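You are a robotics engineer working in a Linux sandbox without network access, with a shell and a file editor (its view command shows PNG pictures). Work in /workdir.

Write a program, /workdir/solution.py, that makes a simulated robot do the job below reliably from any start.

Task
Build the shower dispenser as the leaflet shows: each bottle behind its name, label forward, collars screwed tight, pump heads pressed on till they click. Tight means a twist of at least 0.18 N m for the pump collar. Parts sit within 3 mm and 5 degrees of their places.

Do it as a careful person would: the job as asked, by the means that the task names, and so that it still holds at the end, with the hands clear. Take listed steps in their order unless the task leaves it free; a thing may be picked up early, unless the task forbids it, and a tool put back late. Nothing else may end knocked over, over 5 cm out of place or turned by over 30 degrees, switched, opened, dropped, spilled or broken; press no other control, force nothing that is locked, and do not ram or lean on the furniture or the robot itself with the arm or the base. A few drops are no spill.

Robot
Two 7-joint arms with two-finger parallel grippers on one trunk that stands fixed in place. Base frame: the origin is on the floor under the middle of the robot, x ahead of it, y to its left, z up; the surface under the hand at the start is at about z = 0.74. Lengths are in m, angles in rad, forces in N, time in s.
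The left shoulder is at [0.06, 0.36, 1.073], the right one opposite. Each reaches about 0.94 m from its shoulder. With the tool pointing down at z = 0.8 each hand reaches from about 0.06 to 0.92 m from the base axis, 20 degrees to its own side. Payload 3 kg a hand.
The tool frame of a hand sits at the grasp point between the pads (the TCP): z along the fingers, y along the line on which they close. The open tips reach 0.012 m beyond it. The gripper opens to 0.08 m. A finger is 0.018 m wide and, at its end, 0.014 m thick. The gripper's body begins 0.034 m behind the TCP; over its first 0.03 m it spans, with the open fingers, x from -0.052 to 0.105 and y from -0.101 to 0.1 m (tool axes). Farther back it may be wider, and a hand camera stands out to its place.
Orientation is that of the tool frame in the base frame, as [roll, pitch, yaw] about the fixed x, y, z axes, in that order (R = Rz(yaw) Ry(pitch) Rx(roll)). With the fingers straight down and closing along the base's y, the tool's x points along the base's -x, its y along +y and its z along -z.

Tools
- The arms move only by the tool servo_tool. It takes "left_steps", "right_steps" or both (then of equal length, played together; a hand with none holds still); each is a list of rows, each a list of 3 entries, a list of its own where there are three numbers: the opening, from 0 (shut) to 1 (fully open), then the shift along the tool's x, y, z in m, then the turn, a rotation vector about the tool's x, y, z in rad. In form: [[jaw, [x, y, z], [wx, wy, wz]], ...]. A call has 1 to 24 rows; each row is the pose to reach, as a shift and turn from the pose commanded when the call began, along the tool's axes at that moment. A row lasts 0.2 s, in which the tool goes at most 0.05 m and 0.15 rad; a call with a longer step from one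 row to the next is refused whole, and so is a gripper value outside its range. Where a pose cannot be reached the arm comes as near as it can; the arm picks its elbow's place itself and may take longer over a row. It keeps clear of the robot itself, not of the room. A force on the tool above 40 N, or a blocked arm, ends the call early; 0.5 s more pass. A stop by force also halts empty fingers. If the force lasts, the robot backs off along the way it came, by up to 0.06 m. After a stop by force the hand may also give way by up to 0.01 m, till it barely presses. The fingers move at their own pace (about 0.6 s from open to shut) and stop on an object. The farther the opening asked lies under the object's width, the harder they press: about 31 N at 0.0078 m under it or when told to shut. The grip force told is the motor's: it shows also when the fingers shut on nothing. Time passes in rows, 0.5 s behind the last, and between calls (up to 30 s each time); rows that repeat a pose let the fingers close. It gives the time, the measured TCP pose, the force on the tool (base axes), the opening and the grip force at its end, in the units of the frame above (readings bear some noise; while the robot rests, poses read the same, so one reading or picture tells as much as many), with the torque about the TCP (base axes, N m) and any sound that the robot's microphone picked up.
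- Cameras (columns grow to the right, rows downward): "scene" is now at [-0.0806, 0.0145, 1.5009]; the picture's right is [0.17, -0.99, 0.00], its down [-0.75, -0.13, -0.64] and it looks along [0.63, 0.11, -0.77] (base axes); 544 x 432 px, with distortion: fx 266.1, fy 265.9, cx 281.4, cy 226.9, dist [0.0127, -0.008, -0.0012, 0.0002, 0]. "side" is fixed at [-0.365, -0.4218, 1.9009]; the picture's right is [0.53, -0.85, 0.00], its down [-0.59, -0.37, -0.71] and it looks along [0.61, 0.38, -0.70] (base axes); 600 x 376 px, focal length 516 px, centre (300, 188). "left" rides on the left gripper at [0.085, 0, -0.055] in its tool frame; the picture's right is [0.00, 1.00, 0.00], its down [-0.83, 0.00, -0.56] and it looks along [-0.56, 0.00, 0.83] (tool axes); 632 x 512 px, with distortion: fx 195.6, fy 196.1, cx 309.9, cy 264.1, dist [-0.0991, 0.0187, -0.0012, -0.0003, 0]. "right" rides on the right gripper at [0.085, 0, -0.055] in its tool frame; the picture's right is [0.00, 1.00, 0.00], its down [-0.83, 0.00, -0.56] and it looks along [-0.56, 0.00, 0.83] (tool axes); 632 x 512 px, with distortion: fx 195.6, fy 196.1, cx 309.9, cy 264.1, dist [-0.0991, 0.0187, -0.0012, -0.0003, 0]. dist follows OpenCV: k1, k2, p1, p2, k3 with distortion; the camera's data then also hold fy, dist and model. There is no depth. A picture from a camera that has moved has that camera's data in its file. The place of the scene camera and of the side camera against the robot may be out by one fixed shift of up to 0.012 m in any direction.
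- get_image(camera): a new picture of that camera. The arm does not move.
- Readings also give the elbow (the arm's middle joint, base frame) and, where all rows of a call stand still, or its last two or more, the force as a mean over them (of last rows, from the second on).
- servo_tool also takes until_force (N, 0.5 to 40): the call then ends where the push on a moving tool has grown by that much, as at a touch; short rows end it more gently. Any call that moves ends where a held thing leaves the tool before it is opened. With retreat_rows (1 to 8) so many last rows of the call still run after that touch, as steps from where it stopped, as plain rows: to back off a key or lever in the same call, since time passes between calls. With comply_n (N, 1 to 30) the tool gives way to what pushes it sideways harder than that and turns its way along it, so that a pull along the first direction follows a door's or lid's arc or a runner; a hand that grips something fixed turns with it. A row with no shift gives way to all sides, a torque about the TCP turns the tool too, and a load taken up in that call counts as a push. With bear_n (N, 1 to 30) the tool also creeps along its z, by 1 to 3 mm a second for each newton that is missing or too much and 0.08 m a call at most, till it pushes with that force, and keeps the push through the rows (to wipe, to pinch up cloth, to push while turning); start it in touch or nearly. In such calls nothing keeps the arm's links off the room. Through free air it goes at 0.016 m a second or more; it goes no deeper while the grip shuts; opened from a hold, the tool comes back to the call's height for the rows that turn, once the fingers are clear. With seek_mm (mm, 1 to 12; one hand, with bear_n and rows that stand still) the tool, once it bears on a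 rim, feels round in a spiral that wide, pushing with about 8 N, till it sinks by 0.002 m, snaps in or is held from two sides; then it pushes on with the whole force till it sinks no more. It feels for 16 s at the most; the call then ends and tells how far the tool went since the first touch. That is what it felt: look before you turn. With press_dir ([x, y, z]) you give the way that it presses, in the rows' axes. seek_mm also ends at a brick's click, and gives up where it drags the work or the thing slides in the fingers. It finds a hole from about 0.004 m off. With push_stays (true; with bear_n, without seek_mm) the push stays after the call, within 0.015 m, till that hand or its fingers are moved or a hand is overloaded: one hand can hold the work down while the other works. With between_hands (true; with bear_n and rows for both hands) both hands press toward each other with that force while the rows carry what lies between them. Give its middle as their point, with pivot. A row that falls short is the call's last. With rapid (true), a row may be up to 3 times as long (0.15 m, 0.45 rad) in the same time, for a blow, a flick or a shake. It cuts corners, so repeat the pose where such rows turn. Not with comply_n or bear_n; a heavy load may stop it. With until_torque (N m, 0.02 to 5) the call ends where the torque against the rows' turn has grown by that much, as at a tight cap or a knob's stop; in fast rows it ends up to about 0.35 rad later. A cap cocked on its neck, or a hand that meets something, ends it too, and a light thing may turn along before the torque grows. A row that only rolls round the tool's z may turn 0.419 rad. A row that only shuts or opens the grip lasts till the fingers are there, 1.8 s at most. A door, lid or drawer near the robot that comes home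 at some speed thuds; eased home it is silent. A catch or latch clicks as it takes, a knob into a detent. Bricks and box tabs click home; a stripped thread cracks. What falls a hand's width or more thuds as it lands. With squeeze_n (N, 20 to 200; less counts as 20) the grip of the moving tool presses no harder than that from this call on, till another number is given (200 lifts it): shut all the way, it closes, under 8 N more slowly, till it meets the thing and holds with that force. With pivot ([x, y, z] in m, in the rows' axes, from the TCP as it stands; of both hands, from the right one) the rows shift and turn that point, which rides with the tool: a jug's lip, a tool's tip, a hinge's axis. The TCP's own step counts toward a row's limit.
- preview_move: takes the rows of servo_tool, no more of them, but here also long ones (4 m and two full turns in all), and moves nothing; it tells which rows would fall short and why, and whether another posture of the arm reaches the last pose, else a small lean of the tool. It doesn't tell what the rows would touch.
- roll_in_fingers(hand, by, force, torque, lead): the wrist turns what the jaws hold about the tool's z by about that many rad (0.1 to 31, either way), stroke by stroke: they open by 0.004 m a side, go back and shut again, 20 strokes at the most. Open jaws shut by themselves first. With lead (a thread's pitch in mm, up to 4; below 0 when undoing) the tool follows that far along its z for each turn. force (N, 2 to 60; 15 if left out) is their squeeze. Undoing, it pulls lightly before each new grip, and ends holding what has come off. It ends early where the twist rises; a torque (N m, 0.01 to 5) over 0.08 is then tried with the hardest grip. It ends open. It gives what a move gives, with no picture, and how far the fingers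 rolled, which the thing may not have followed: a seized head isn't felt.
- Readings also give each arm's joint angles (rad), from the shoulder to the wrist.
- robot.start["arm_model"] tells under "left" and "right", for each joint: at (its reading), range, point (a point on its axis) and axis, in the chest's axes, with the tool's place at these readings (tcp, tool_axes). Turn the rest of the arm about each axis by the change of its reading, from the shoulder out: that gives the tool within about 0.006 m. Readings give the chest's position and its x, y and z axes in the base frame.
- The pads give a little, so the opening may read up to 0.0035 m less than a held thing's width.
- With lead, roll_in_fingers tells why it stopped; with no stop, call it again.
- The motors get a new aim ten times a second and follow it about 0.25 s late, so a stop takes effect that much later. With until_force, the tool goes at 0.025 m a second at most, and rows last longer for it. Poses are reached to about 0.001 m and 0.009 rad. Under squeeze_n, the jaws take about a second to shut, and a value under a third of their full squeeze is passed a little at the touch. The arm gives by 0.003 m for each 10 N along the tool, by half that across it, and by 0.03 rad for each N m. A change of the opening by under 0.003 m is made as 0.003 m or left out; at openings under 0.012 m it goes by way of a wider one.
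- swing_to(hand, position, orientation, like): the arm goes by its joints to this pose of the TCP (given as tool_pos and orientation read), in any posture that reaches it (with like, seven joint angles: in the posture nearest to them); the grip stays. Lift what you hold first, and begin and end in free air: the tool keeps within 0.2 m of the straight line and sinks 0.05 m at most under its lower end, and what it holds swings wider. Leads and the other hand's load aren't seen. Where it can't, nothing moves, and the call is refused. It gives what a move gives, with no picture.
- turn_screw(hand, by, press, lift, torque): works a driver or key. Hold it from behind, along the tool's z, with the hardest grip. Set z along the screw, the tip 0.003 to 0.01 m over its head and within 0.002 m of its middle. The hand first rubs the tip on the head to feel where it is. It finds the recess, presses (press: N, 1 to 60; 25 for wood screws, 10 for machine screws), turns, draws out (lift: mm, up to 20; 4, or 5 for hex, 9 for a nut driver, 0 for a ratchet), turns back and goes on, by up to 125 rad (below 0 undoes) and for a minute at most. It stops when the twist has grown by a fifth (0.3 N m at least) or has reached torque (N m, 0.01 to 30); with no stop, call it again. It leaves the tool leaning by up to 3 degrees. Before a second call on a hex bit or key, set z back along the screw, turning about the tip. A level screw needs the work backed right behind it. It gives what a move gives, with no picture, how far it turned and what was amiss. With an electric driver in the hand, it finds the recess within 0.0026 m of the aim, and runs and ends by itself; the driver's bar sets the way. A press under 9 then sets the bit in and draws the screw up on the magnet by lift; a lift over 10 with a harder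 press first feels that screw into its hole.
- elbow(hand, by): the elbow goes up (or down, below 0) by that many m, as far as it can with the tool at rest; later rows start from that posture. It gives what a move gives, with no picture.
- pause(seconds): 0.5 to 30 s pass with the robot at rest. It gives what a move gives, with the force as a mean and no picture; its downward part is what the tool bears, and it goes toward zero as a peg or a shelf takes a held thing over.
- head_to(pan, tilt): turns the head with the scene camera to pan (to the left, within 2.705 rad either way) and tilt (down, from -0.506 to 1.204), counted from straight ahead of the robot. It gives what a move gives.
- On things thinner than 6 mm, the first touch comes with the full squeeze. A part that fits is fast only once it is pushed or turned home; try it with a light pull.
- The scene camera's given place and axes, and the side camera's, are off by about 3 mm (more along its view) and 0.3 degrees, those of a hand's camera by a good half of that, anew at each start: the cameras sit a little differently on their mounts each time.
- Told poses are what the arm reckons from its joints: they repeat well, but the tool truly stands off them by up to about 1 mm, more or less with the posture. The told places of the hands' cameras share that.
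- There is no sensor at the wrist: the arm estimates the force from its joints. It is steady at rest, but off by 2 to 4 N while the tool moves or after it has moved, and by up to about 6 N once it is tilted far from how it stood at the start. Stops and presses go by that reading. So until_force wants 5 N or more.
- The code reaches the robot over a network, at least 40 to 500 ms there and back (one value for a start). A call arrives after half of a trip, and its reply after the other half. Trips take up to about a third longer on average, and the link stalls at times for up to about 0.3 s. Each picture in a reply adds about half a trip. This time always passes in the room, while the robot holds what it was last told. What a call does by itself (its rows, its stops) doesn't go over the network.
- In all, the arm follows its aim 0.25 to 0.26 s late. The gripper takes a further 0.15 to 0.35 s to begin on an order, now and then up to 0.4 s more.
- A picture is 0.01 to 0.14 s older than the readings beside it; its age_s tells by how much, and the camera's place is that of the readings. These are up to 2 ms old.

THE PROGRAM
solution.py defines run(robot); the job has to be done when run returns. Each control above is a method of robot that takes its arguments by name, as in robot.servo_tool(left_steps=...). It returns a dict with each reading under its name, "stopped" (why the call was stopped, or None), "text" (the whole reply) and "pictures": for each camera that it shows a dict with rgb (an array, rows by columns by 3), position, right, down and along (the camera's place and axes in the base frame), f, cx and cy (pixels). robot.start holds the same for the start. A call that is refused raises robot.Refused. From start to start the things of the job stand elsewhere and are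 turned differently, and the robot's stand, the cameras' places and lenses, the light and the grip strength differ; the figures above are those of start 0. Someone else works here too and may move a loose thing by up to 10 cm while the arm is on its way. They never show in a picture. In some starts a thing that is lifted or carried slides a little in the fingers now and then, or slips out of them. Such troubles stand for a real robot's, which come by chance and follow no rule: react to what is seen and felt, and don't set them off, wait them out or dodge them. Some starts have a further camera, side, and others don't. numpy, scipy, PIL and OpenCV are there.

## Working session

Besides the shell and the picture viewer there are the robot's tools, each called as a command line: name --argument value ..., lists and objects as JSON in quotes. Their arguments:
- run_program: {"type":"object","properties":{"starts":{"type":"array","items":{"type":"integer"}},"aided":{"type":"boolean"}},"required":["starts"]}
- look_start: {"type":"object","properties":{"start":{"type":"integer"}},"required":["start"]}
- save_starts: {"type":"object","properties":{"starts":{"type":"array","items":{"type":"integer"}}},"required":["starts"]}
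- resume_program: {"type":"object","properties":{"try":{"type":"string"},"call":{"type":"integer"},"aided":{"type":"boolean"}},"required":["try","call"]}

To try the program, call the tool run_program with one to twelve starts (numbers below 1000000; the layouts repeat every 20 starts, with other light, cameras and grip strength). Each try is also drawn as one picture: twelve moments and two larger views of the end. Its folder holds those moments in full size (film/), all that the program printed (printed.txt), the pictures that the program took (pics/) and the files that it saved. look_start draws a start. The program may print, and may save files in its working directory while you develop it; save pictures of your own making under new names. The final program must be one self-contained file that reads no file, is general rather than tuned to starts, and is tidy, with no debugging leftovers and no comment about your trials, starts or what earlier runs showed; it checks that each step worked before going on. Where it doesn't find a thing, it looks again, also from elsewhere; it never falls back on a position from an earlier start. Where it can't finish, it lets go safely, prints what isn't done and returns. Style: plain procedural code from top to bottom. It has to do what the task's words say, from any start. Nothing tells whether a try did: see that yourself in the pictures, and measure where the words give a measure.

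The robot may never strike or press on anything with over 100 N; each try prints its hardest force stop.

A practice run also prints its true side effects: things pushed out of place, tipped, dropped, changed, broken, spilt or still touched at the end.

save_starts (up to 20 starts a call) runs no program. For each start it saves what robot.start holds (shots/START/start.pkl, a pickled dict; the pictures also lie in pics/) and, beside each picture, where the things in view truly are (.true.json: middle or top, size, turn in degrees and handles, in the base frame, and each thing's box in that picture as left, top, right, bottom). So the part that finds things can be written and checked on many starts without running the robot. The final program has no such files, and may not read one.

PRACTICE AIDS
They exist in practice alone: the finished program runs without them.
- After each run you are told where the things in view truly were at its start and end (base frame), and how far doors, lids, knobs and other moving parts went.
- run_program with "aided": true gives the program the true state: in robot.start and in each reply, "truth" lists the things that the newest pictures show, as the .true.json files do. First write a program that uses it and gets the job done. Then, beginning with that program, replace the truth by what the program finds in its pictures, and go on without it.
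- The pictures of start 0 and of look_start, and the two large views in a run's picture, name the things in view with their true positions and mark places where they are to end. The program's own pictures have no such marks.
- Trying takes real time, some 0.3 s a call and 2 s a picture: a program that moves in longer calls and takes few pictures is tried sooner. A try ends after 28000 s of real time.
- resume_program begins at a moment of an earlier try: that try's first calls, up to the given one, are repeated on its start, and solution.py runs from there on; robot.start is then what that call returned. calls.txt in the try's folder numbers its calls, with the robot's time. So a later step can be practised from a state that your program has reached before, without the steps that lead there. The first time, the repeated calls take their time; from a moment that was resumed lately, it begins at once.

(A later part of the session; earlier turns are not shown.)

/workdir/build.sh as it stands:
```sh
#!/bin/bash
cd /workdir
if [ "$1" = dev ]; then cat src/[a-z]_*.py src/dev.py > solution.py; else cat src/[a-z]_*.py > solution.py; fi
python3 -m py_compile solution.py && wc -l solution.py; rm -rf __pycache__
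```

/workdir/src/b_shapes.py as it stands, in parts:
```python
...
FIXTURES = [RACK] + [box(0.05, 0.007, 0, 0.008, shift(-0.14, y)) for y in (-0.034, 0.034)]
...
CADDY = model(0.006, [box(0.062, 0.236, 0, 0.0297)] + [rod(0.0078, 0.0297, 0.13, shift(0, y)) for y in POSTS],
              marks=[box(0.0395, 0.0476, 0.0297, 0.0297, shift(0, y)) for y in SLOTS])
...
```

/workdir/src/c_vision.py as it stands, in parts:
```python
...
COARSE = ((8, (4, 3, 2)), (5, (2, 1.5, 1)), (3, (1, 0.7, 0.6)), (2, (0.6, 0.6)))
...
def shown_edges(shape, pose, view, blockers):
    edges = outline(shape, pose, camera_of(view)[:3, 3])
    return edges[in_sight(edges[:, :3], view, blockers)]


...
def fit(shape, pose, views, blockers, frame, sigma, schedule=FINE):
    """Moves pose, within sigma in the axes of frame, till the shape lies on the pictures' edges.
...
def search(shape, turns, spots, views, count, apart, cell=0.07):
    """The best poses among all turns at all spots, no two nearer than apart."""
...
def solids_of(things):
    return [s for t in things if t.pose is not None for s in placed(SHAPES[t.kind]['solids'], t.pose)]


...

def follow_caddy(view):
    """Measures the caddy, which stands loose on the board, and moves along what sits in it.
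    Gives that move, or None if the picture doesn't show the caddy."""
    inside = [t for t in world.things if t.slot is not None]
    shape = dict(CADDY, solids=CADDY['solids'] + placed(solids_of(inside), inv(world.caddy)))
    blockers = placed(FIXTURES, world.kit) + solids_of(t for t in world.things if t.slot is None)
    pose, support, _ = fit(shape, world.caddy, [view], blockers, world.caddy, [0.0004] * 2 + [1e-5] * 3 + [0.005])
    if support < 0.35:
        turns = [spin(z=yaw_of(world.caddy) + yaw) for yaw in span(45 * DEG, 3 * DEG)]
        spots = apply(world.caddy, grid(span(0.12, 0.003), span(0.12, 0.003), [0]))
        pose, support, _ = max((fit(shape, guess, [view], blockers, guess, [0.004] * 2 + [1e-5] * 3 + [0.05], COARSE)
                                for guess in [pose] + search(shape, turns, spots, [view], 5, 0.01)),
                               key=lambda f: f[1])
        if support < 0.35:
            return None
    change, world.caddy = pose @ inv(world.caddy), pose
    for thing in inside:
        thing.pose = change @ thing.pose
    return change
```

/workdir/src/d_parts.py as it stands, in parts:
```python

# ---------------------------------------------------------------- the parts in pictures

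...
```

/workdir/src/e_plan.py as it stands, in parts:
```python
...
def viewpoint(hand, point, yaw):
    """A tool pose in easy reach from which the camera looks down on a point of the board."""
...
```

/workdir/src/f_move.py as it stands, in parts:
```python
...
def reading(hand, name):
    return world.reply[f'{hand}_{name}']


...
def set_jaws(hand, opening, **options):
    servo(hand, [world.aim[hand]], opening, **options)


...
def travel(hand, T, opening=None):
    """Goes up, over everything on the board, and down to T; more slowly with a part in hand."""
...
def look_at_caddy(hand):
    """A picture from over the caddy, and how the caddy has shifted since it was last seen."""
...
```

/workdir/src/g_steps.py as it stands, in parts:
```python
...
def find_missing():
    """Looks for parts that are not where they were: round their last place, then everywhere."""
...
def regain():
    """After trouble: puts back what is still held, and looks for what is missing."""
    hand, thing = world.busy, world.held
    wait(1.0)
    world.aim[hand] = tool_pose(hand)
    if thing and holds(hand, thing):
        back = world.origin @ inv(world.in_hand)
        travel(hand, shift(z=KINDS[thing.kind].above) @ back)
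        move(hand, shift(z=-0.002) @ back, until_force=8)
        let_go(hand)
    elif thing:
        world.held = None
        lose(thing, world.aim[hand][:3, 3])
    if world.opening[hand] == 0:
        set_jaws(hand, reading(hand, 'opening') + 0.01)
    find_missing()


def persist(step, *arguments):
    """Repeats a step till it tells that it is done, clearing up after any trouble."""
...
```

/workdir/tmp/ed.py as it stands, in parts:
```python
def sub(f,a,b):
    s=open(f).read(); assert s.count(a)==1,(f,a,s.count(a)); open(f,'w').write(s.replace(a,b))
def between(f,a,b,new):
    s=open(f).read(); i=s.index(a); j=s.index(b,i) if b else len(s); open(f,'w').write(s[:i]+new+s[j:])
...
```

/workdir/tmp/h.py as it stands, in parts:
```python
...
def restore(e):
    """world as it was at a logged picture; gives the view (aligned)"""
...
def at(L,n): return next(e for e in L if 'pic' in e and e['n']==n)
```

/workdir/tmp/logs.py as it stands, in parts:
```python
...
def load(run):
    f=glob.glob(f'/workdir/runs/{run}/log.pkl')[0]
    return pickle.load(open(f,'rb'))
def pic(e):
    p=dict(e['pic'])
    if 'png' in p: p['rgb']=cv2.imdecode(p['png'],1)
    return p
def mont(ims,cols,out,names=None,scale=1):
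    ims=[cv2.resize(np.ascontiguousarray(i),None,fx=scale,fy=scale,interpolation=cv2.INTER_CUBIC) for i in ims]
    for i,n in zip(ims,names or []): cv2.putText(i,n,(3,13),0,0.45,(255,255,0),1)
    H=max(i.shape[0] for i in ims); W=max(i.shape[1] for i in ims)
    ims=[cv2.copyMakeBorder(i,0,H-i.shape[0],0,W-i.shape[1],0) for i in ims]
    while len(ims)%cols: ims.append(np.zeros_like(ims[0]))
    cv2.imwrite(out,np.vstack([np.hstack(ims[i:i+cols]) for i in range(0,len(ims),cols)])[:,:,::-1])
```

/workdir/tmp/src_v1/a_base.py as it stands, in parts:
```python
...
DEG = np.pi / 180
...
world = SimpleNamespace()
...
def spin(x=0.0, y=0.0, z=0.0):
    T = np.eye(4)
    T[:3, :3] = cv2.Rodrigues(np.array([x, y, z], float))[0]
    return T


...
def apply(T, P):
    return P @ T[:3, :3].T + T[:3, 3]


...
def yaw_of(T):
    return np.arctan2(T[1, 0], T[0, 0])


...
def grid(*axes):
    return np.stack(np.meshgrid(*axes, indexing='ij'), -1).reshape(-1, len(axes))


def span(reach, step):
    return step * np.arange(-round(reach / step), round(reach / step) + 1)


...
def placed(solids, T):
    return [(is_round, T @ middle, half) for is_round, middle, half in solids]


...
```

```bash
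cd /workdir && for s in 43 45; do echo "=== $s"; cut -c1-190 runs/018_start$s/log.txt | sed -n '20,$p'; done; cat tmp/h.py tmp/logs.py
```

```text
=== 43
  35 #25  found collar (-30.3 -307.1 0.0 y-0 l0.0) None 0.0 err [-0.9  0.6 -0.8] y0 true tilt 0
  35 #25  found head (-115.2 -175.2 -0.0 y0 l0.0) None 0.0 err [-0.6  0.2 -0.8] y0 true tilt 0
  35 #25  == install bottle 0 (60.2 290.7 0.0 y1 l0.3)
  35 #25  pick left cost 0.6 tilt 5 yaw -55 open 50 (0.0 -68.0 7.0 y0 l0.0)
  57 #28  hover (60.6 289.8 -0.0 y2 l0.0) err [-1.4  0.7 -0.8] y2 true tilt 0
  64 #32  picked open 25.8 31.8
  72 #37  caddy (0.1 0.0 0.0 y0 l0.0) 0.06 0.58 0.83 
  72 #37  held change [0.4 0.5 0.1] [ 0.4 -0.2 -2.3] err [ 0.   0.  -0.6] y-1 true tilt 0
  75 #40  caddy (0.1 0.1 0.0 y-0 l0.0) -0.07 0.75 0.56 
  75 #40  held change [-0.2  0.   0.1] [-0.   0.  -0.5] err [-0.9 -0.5 -0.3] y-1 true tilt 0
  78 #42  lowered dz 0.1 [0.8, -1.3, 1.1]
  82 #46  seen (0.1 -68.3 7.0 y0 l0.1) 0.73 err [-1.1  0.4 -0.8] y-1 true tilt 0
  82 #46  INSTALLED bottle (0.1 -68.3 7.0 y0 l0.1) err [-1.1  0.4 -0.8] y-1 true tilt 0 cpu 22
  82 #46  == install bottle 1 (60.1 180.1 0.1 y0 l0.1)
  82 #46  pick left cost 0.1 tilt 0 yaw -45 open 50 (0.1 0.1 7.0 y-0 l0.0)
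  86 #49  hover (60.2 179.9 0.1 y-0 l0.1) err [-1.5  0.8 -0.7] y-0 true tilt 0
  92 #53  picked open 25.2 30.8
  99 #58  caddy (0.1 -0.1 0.0 y0 l0.0) 0.06 0.58 0.92 
  99 #58  held change [ 0.3 -0.   0.1] [ 0.  -0.1 -0.9] err [-0.2  0.2 -0.9] y0 true tilt 0
 102 #61  caddy (0.0 0.0 0.0 y-0 l0.0) -0.04 0.74 0.78 
 102 #61  held change [ 0.  -0.1  0. ] [-0. -0. -0.] err [-1.4  0.6 -0.7] y-0 true tilt 0
 106 #63  lowered dz -4.0 [-1.7, 0.0, 7.5]
 110 #67  seen (0.2 0.0 7.2 y-0 l0.0) 0.73 err [-1.1  0.7 -0.6] y0 true tilt 0
 110 #67  INSTALLED bottle (0.2 0.0 7.2 y-0 l0.0) err [-1.1  0.7 -0.6] y0 true tilt 0 cpu 23
 110 #67  == install bottle 2 (-45.0 237.5 0.2 y21 l0.2)
 110 #67  pick left cost 0.1 tilt 0 yaw -55 open 50 (0.1 68.0 7.0 y-0 l0.0)
 113 #70  hover (-44.8 236.6 0.2 y21 l0.1) err [-1.7  0.2 -0.6] y0 true tilt 0
 119 #74  picked open 25.8 31.2
 126 #79  caddy (0.2 -0.2 0.0 y-0 l0.0) -0.02 0.65 0.92 
 126 #79  held change [0.5 0.1 0.1] [ 0.2 -0.2 -0. ] err [-0.6  0.6  0.1] y1 true tilt 0
 130 #82  caddy (-0.0 -0.2 0.0 y-0 l0.0) -0.15 0.50 0.75 
 130 #82  held change [-0.  -0.1 -0. ] [ 0.  -0.   0.2] err [-1.  -0.1  0.1] y1 true tilt 1
 133 #84  lowered dz 0.6 [-0.9, -2.2, 0.2]
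 137 #88  seen (-0.3 67.7 7.2 y1 l0.3) 0.67 err [-1.8  0.4 -0.5] y2 true tilt 0
 137 #88  INSTALLED bottle (-0.3 67.7 7.2 y1 l0.3) err [-1.8  0.4 -0.5] y2 true tilt 0 cpu 24
 137 #88  == install bar 1 (-140.1 0.1 7.7 y0 l0.1)
 137 #88  pick left cost 2.6 tilt 0 yaw -90 open 64 (-0.0 -0.2 102.0 y-0 l0.0)
 141 #92  hover (-140.0 -0.1 7.8 y-0 l0.1) err [-1.3  0.2 -1. ] y0 true tilt 0
 148 #96  picked open 39.8 31.7
 155 #102  caddy (-0.0 -0.2 0.0 y-0 l0.0) -0.15 0.12 0.05 LOST
 158 #105  caddy (-0.0 -0.2 0.0 y-0 l0.0) -0.15 0.06 0.12 LOST
 161 #106  TROUBLE the caddy is not to be seen
 171 #112  == install bar 1 (-139.8 -1.3 8.0 y-0 l0.7)
 171 #112  pick left cost 2.6 tilt 0 yaw -90 open 64 (-0.0 -0.2 102.0 y-0 l0.0)
 176 #117  hover (-140.0 -0.7 7.6 y0 l0.2) err [-1.4  0.7 -1.1] y0 true tilt 0
 183 #121  picked open 39.6 30.4
 190 #127  caddy (-0.0 -0.2 0.0 y-0 l0.0) -0.15 0.08 0.21 LOST
 194 #130  caddy (-0.0 -0.2 0.0 y-0 l0.0) -0.15 0.07 0.24 LOST
 196 #131  TROUBLE the caddy is not to be seen
 206 #137  == install bar 1 (-139.7 -2.3 8.1 y0 l0.3)
 206 #137  pick left cost 2.6 tilt 0 yaw -90 open 64 (-0.0 -0.2 102.0 y-0 l0.0)
 211 #142  hover (-140.3 -1.3 7.8 y0 l0.1) err [-1.6  0.1 -1. ] y0 true tilt 0
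 217 #146  picked open 39.6 31.0
 224 #152  caddy (-0.0 -0.2 0.0 y-0 l0.0) -0.15 0.02 0.20 LOST
 228 #155  caddy (-0.0 -0.2 0.0 y-0 l0.0) -0.15 0.09 0.32 LOST
 231 #156  TROUBLE the caddy is not to be seen
 240 #162  == install bar 1 (-140.5 -0.7 8.2 y0 l0.4)
 240 #162  pick left cost 2.6 tilt 0 yaw -90 open 64 (-0.0 -0.2 102.0 y-0 l0.0)
 246 #167  hover (-140.8 -0.7 7.6 y0 l0.1) err [-1.2  0.7 -1.1] y0 true tilt 0
 252 #171  picked open 39.6 31.4
 259 #177  caddy (-0.0 -0.2 0.0 y-0 l0.0) -0.15 0.07 0.22 LOST
 263 #180  caddy (-0.0 -0.2 0.0 y-0 l0.0) -0.15 0.06 0.07 LOST
 265 #181  TROUBLE the caddy is not to be seen
 275 #187  == install bar 1 (-141.5 -1.2 8.2 y0 l0.1)
 275 #187  pick left cost 2.6 tilt 0 yaw -90 open 64 (-0.0 -0.2 102.0 y-0 l0.0)
 280 #192  hover (-142.0 -1.2 7.7 y-0 l0.2) err [-1.3  0.1 -1.1] y-0 true tilt 0
 287 #196  picked open 39.8 31.2
 294 #202  caddy (-0.0 -0.2 0.0 y-0 l0.0) -0.15 0.00 0.00 LOST
 298 #205  caddy (-0.0 -0.2 0.0 y-0 l0.0) -0.15 0.15 0.38 LOST
 300 #206  TROUBLE the caddy is not to be seen
 310 #212  == install bar 1 (-142.8 -2.2 8.0 y-0 l0.7)
 310 #212  pick right cost 2.6 tilt 0 yaw 90 open 64 (-0.0 -0.2 102.0 y-0 l0.0)
 320 #218  hover (-142.8 -2.2 7.9 y-0 l0.3) err [-1.1  0.2 -0.9] y-0 true tilt 0
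 327 #222  picked open 39.6 31.3
 334 #228  caddy (-0.0 -0.2 0.0 y-0 l0.0) -0.15 0.09 0.02 LOST
 337 #231  caddy (-0.0 -0.2 0.0 y-0 l0.0) -0.15 0.00 0.00 LOST
 340 #232  TROUBLE the caddy is not to be seen
 349 #238  == install bar 1 (-142.9 -2.8 8.2 y-0 l0.7)
 349 #238  pick left cost 2.6 tilt 0 yaw -90 open 64 (-0.0 -0.2 102.0 y-0 l0.0)
 361 #244  hover (-143.1 -2.5 7.7 y-0 l0.2) err [-1.4 -0.1 -1. ] y-0 true tilt 0
 367 #248  picked open 39.6 31.0
 376 #254  caddy (19.3 -26.9 0.0 y10 l0.0) 9.75 0.13 0.29 
 376 #254  TROUBLE the caddy has been moved
 388 #261  == install bar 1 (-143.7 -2.9 8.2 y-0 l1.0)
 388 #261  pick left cost 2.6 tilt 0 yaw -90 open 64 (19.3 -26.9 102.0 y10 l0.0)
 393 #266  hover (-143.9 -2.8 8.1 y0 l0.3) err [-1.2  0.6 -0.7] y0 true tilt 0
 399 #270  picked open 39.6 31.2
 406 #276  caddy (19.3 -26.9 0.0 y10 l0.0) 9.75 0.09 0.49 LOST
 410 #279  caddy (-2.3 -35.0 0.0 y-5 l0.0) -4.61 0.00 0.00 
 410 #279  TROUBLE the caddy has been moved
 422 #285  == install bar 1 (-144.4 -2.0 7.9 y0 l0.3)
 422 #285  pick right cost 2.6 tilt 0 yaw 90 open 64 (-2.3 -35.0 102.0 y-5 l0.0)
 432 #291  hover (-144.2 -2.3 8.0 y0 l0.2) err [-1.5  1.1 -0.8] y0 true tilt 0
 438 #295  picked open 39.6 31.1
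 445 #301  caddy (16.4 21.6 0.0 y-23 l0.0) -23.19 0.09 0.48 
 445 #301  TROUBLE the caddy has been moved
 445 #301  TROUBLE the caddy has been moved
 452 #304  END cpu 44
=== 45
  35 #26  found collar (-15.3 -296.1 0.0 y0 l0.0) None 0.0 err [-0.3 -0.1 -0.4] y79 true tilt 0
  35 #26  found head (-115.5 -240.8 0.0 y1 l0.0) None 0.0 err [ 0.   0.2 -0.3] y1 true tilt 0
  35 #26  == install bottle 0 (55.1 266.2 0.1 y127 l0.1)
  35 #26  pick left cost 1.0 tilt 0 yaw -125 open 50 (-0.0 -68.0 7.0 y-0 l0.0)
  58 #29  hover (55.1 266.0 0.1 y127 l0.0) err [ 0.2 -0.  -0.2] y0 true tilt 0
  65 #33  picked open 25.7 44.0
  74 #38  caddy (-0.2 -0.1 -0.0 y-0 l0.0) -0.13 0.60 0.82 
  74 #38  held change [-0.   0.   0.2] [ 0.1 -0.1  0.4] err [-0.   0.3  0. ] y-0 true tilt 0
  77 #41  caddy (-0.1 -0.1 -0.0 y0 l0.0) 0.02 0.61 0.61 
  77 #41  held change [-0.   0.1  0. ] [0.  0.  0.2] err [ 0.1  0.3 -0.5] y-0 true tilt 0
  81 #43  lowered dz 0.1 [-0.1, -0.1, 1.1]
  85 #47  seen (0.3 -67.7 7.3 y-0 l0.1) 0.69 err [ 0.4  0.3 -0.1] y-0 true tilt 0
  85 #47  INSTALLED bottle (0.3 -67.7 7.3 y-0 l0.1) err [ 0.4  0.3 -0.1] y-0 true tilt 0 cpu 22
  85 #47  == install bottle 1 (47.9 188.1 0.1 y177 l0.0)
  85 #47  pick left cost 1.5 tilt 0 yaw 180 open 50 (-0.1 -0.1 7.0 y0 l0.0)
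  90 #50  hover (47.9 188.5 0.1 y178 l0.1) err [ 0.   0.5 -0.3] y1 true tilt 0
  97 #54  picked open 26.1 44.1
 107 #59  caddy (-0.1 -0.0 -0.0 y-0 l0.0) -0.01 0.67 0.96 
 107 #59  held change [-0.1 -0.2  0.2] [-0.1  0.1  0.9] err [-0.5  0.6  0.9] y1 true tilt 1
 110 #62  caddy (-0.1 0.1 -0.0 y0 l0.0) 0.05 0.66 0.89 
 110 #62  held change [ 0.1 -0.   0.1] [ 0.  -0.   0.2] err [-0.3  0.1  0.1] y1 true tilt 0
 114 #64  lowered dz 0.2 [0.1, 0.1, 1.4]
 118 #68  seen (0.5 0.1 7.3 y-1 l0.1) 0.77 err [ 0.5  0.2 -0.1] y0 true tilt 0
 118 #68  INSTALLED bottle (0.5 0.1 7.3 y-1 l0.1) err [ 0.5  0.2 -0.1] y0 true tilt 0 cpu 23
 118 #68  == install bottle 2 (-40.1 250.1 0.2 y-0 l0.0)
 118 #68  pick left cost 0.1 tilt 0 yaw -45 open 50 (-0.1 68.1 7.0 y0 l0.0)
 124 #71  hover (-39.8 249.9 0.2 y-1 l0.0) err [ 0.4 -0.  -0.1] y-1 true tilt 0
 130 #75  picked open 25.1 44.7
 137 #80  caddy (-0.2 -0.1 -0.0 y0 l0.0) 0.02 0.63 0.92 
 137 #80  held change [ 0.2 -0.2  0.1] [-0.1 -0.1 -0.3] err [ 0.8 -0.5 -0.5] y-1 true tilt 0
 141 #83  caddy (-0.2 -0.2 -0.0 y-0 l0.0) -0.11 0.73 0.78 
 141 #83  held change [ 0.1 -0.1 -0. ] [-0.  -0.   0.4] err [ 0.7 -0.1  0. ] y-1 true tilt 0
 144 #85  lowered dz 0.1 [1.1, -1.7, 0.8]
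 148 #89  seen (0.2 66.8 6.5 y-0 l0.1) 0.75 err [ 1.3 -1.1 -0.9] y-0 true tilt 0
 148 #89  INSTALLED bottle (0.2 66.8 6.5 y-0 l0.1) err [ 1.3 -1.1 -0.9] y-0 true tilt 0 cpu 24
 148 #89  == install bar 1 (-140.1 0.0 7.6 y0 l0.3)
 148 #89  pick right cost 2.7 tilt 0 yaw 90 open 64 (-0.2 -0.2 102.0 y-0 l0.0)
 158 #95  hover (-140.1 -0.0 7.4 y0 l0.3) err [-0.1  0.1 -0.9] y0 true tilt 0
 164 #99  picked open 39.6 43.8
 171 #105  caddy (-0.2 -0.2 -0.0 y-0 l0.0) -0.11 0.00 0.00 LOST
 175 #108  caddy (-0.2 -0.2 -0.0 y-0 l0.0) -0.11 0.00 0.00 LOST
 178 #109  TROUBLE the caddy is not to be seen
 188 #115  == install bar 1 (-141.3 -0.2 7.7 y-0 l3.5)
 188 #115  pick right cost 3.7 tilt 0 yaw 90 open 64 (-0.2 -0.2 102.0 y-0 l0.0)
 193 #120  hover (-141.2 -0.2 7.4 y0 l0.6) err [-0.2 -0.2 -1. ] y0 true tilt 0
 200 #124  picked open 39.6 44.3
 207 #130  caddy (-0.2 -0.2 -0.0 y-0 l0.0) -0.11 0.00 0.00 LOST
 211 #133  caddy (-30.2 37.3 -0.0 y9 l0.0) 8.88 0.00 0.00 
 211 #133  TROUBLE the caddy has been moved
 222 #139  == install bar 1 (-140.7 -0.1 8.1 y-0 l0.3)
 222 #139  TROUBLE there is no way to take the bar
 224 #140  == install bar 1 (-140.7 -0.1 8.1 y-0 l0.3)
 224 #140  TROUBLE there is no way to take the bar
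 226 #141  == install bar 1 (-140.7 -0.1 8.1 y-0 l0.3)
 226 #141  TROUBLE there is no way to take the bar
 228 #142  == install bar 1 (-140.7 -0.1 8.1 y-0 l0.3)
 228 #142  TROUBLE there is no way to take the bar
 230 #143  == install bar 1 (-140.7 -0.1 8.1 y-0 l0.3)
 230 #143  TROUBLE there is no way to take the bar
 232 #144  == install bar 1 (-140.7 -0.1 8.1 y-0 l0.3)
 232 #144  TROUBLE there is no way to take the bar
 234 #145  == install bar 1 (-140.7 -0.1 8.1 y-0 l0.3)
 234 #145  TROUBLE there is no way to take the bar
 234 #145  TROUBLE there is no way to take the bar
 240 #147  END cpu 32
import sys,os,pickle,time,glob
os.environ.setdefault('OPENBLAS_NUM_THREADS','1')
sys.path[:0]=['/workdir/tmp']
from logs import load,pic,mont
for f in sorted(glob.glob('/workdir/src/[a-z]_*.py')): exec(compile(open(f).read(),f,'exec'),globals())
cv2.setNumThreads(1)
np.set_printoptions(precision=2,suppress=True,linewidth=200)
def mk(e):
    p=pic(e); v=make_view(p,e['hand'],e['T'],e['opening']); v['rgb']=p['rgb']; v['tag']=e['tag']; return v
def kit_true(L):
    C=[t for e in L if 'pic' in e for t in e['truth'] if t['name']=='locking bar'][0]['centre']; return shift(C[0]+.14,C[1],.752)
def told(L): return {h:[inv(e['T'])@camera_pose(e['pic']) for e in L if 'pic' in e and e['hand']==h][0] for h in HANDS}
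def draw(v,Es,crop=None,scale=3,pad=12):
    uvs=[pixels(v,apply(inv(camera_of(v)),E[:,:3])) for E in Es]; uv=np.vstack(uvs)
    if crop is None: crop=np.r_[np.maximum(uv.min(0)-pad,0),np.minimum(uv.max(0)+pad,[632,512])].astype(int)
    x0,y0,x1,y1=crop; im=cv2.resize(v['rgb'][y0:y1,x0:x1],None,fx=scale,fy=scale,interpolation=cv2.INTER_CUBIC)
    for uv,col in zip(uvs,[(255,0,0),(0,255,255),(255,255,0),(0,255,0),(255,0,255)]*9):
        for p in (uv-[x0,y0]+0.5)*scale-0.5: cv2.circle(im,(int(round(p[0])),int(round(p[1]))),1 if scale>1.5 else 0,col,-1)
    return im[::-1,::-1]
NAME={'bottle':'bottle','bar':'locking bar','pump':'dispenser pump','collar':'pump collar','head':'pump head'}
def true_things(truth):
    out=[]
    for e in truth:
        for k,n in NAME.items():
            if n in e['name']:
                T=shift(e['centre'][0],e['centre'][1],e['foot_top_z'][0])@spin(z=(e['yaw']+90)*DEG)
                out.append(SimpleNamespace(kind=k,name=e['name'],pose=T@shift(0.0085) if k=='head' else T,tilt=e['tilt']))
    return out
def restore(e):
    """world as it was at a logged picture; gives the view (aligned)"""
    world.kit=e['kit']; world.caddy=e.get('caddy',e['kit']); world.mount=dict(e['mount']); world.things=[SimpleNamespace(**t) for t in e['things']]
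    world.held=next((t for t,h in zip(world.things,e['held']) if h),None); world.in_hand=e['in_hand']; world.busy=e['hand']
    v=mk(e)
    if world.held: world.held.pose=v['tool']@world.in_hand
    if world.kit is not None: align(v)
    if world.held: world.held.pose=v['tool']@world.in_hand
    return v
def at(L,n): return next(e for e in L if 'pic' in e and e['n']==n)
import pickle,cv2,numpy as np,glob
def load(run):
    f=glob.glob(f'/workdir/runs/{run}/log.pkl')[0]
    return pickle.load(open(f,'rb'))
def pic(e):
    p=dict(e['pic'])
    if 'png' in p: p['rgb']=cv2.imdecode(p['png'],1)
    return p
def mont(ims,cols,out,names=None,scale=1):
    ims=[cv2.resize(np.ascontiguousarray(i),None,fx=scale,fy=scale,interpolation=cv2.INTER_CUBIC) for i in ims]
    for i,n in zip(ims,names or []): cv2.putText(i,n,(3,13),0,0.45,(255,255,0),1)
    H=max(i.shape[0] for i in ims); W=max(i.shape[1] for i in ims)
    ims=[cv2.copyMakeBorder(i,0,H-i.shape[0],0,W-i.shape[1],0) for i in ims]
    while len(ims)%cols: ims.append(np.zeros_like(ims[0]))
    cv2.imwrite(out,np.vstack([np.hstack(ims[i:i+cols]) for i in range(0,len(ims),cols)])[:,:,::-1])
```

```bash
cd /workdir && cat > tmp/v1.py <<'E'
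from h import *
ims=[]
L=load('018_start41')
for n in (122,125):
    v=restore(at(L,n)); ims.append(v['rgb'][::-1,::-1])
L=load('018_start42')
for e in L:
    if 'pic' in e and e['n']>35: ims.append(pic(e)['rgb'][::-1,::-1]); print(e['n'],[t for t in e['truth'] if 'bottle' in t['name']])
mont(ims,2,'/workdir/tmp/m.png')
E
cd tmp && python3 v1.py
```

```text
40 [{'name': 'square shampoo bottle', 'centre': [0.72, 0.3, 0.81], 'size': [0.046, 0.038, 0.116], 'yaw': -90.0, 'tilt': 0, 'foot_top_z': [0.752, 0.868]}, {'name': 'square conditioner bottle', 'centre': [0.82, 0.226, 0.81], 'size': [0.046, 0.038, 0.116], 'yaw': -92.0, 'tilt': 0, 'foot_top_z': [0.752, 0.868]}, {'name': 'square shower gel bottle', 'centre': [0.836, 0.352, 0.771], 'size': [0.046, 0.038, 0.116], 'yaw': -12.0, 'tilt': 90, 'foot_top_z': [0.752, 0.79]}]
43 [{'name': 'square shampoo bottle', 'centre': [0.72, 0.3, 0.81], 'size': [0.046, 0.038, 0.116], 'yaw': -90.0, 'tilt': 0, 'foot_top_z': [0.752, 0.868]}, {'name': 'square conditioner bottle', 'centre': [0.82, 0.226, 0.81], 'size': [0.046, 0.038, 0.116], 'yaw': -92.0, 'tilt': 0, 'foot_top_z': [0.752, 0.868]}, {'name': 'square shower gel bottle', 'centre': [0.836, 0.352, 0.771], 'size': [0.046, 0.038, 0.116], 'yaw': -12.0, 'tilt': 90, 'foot_top_z': [0.752, 0.79]}]
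```

View /workdir/tmp/m.png

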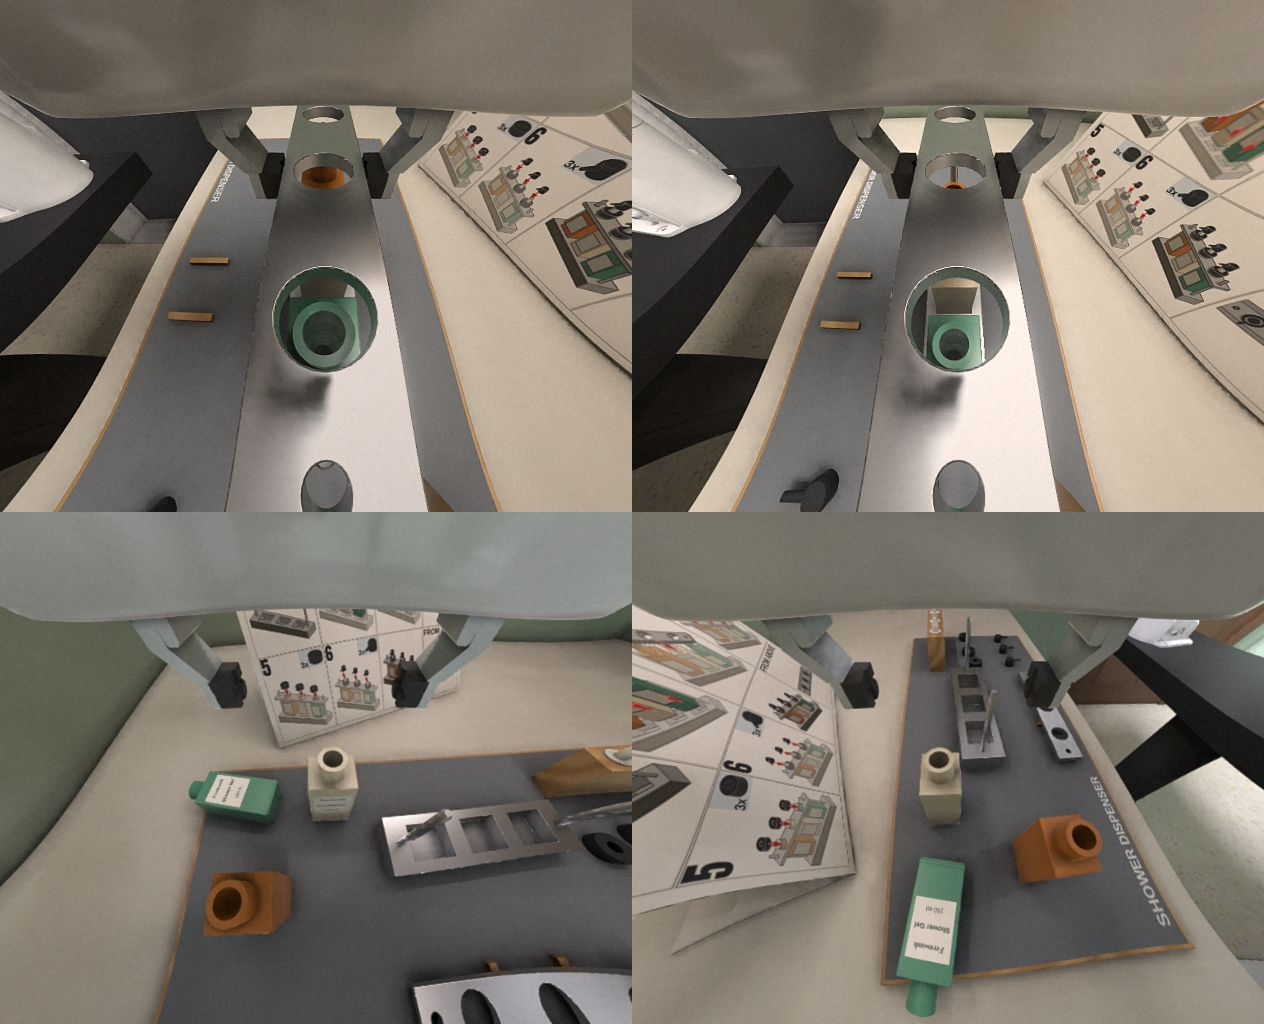

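```bash
cd /workdir/tmp && cat ed.py && cat > e1.py <<'E'
from ed import *
between(C, "def follow_caddy(view):", "# ---------------------------------------------------------------- the parts in pictures", '''def follow_caddy(view):
    """Measures the caddy, which stands loose on the board, and moves along what sits in it.
    Gives that move, or None if the picture shows its place without it."""
    inside = [t for t in world.things if t.slot is not None]
    shape = dict(CADDY, solids=CADDY['solids'] + placed(solids_of(inside), inv(world.caddy)))
    blockers = placed(FIXTURES, world.kit) + solids_of(t for t in world.things if t.slot is None)

    def in_view(at):
        return len(shown_edges(shape, at, view, blockers)) >= 60

    if not in_view(world.caddy):
        return np.eye(4)
    pose, support, _ = fit(shape, world.caddy, [view], blockers, world.caddy, [0.0004] * 2 + [1e-5] * 3 + [0.005])
    if support < 0.35:
        turns = [spin(z=yaw_of(world.caddy) + yaw) for yaw in span(45 * DEG, 3 * DEG)]
        spots = apply(world.caddy, grid(span(0.12, 0.003), span(0.12, 0.003), [0]))
        fits = [fit(shape, guess, [view], blockers, guess, [0.004] * 2 + [1e-5] * 3 + [0.05], COARSE)
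                for guess in [pose] + search(shape, turns, spots, [view], 5, 0.01)]
        pose, support, _ = max(fits, key=lambda f: f[1] * in_view(f[0]))
        if support < 0.45 or not in_view(pose):
            return None
    change, world.caddy = pose @ inv(world.caddy), pose
    for thing in inside:
        thing.pose = change @ thing.pose
    return change


''')
sub(G, '''        set_jaws(hand, reading(hand, 'opening') + 0.01)
    find_missing()
''', '''        set_jaws(hand, reading(hand, 'opening') + 0.01)
    find_missing()
    travel(world.busy, viewpoint(world.busy, world.caddy[:3, 3], yaw_of(world.caddy)))
    look_at_caddy(world.busy)
''')
E
python3 e1.py; cd .. && ./build.sh dev
```

```text
def sub(f,a,b):
    s=open(f).read(); assert s.count(a)==1,(f,a,s.count(a)); open(f,'w').write(s.replace(a,b))
def between(f,a,b,new):
    s=open(f).read(); i=s.index(a); j=s.index(b,i) if b else len(s); open(f,'w').write(s[:i]+new+s[j:])
A,B,C,D,E,F,G=['/workdir/src/'+n+'.py' for n in('a_base','b_shapes','c_vision','d_parts','e_plan','f_move','g_steps')]
V='/workdir/src/dev.py'
1511 solution.pyTraceback (most recent call last):
  File "/workdir/tmp/e1.py", line 2, in <module>
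    between(C, "def follow_caddy(view):", "# ---------------------------------------------------------------- the parts in pictures", '''def follow_caddy(view):
    ~~~~~~~^^^^^^^^^^^^^^^^^^^^^^^^^^^^^^^^^^^^^^^^^^^^^^^^^^^^^^^^^^^^^^^^^^^^^^^^^^^^^^^^^^^^^^^^^^^^^^^^^^^^^^^^^^^^^^^^^^^^^^^^^^^^^^^^^^^^^^^^^^^^^^^^^^^^^
        """Measures the caddy, which stands loose on the board, and moves along what sits in it.
        ^^^^^^^^^^^^^^^^^^^^^^^^^^^^^^^^^^^^^^^^^^^^^^^^^^^^^^^^^^^^^^^^^^^^^^^^^^^^^^^^^^^^^^^^
    ...<24 lines>...
    
    
    ''')
    ^^^^
  File "/workdir/tmp/ed.py", line 4, in between
    s=open(f).read(); i=s.index(a); j=s.index(b,i) if b else len(s); open(f,'w').write(s[:i]+new+s[j:])
                                      ~~~~~~~^^^^^
ValueError: substring not found
```

```bash
cd /workdir/tmp && python3 - <<'E'
s=open('e1.py').read().replace('"# ---------------------------------------------------------------- the parts in pictures"','None').replace("    return change\n\n\n''')","    return change\n''')")
exec(s)
E
cd .. && ./build.sh dev && tail -5 src/c_vision.py
```

```text
1519 solution.py
            return None
    change, world.caddy = pose @ inv(world.caddy), pose
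    for thing in inside:
        thing.pose = change @ thing.pose
    return change
```

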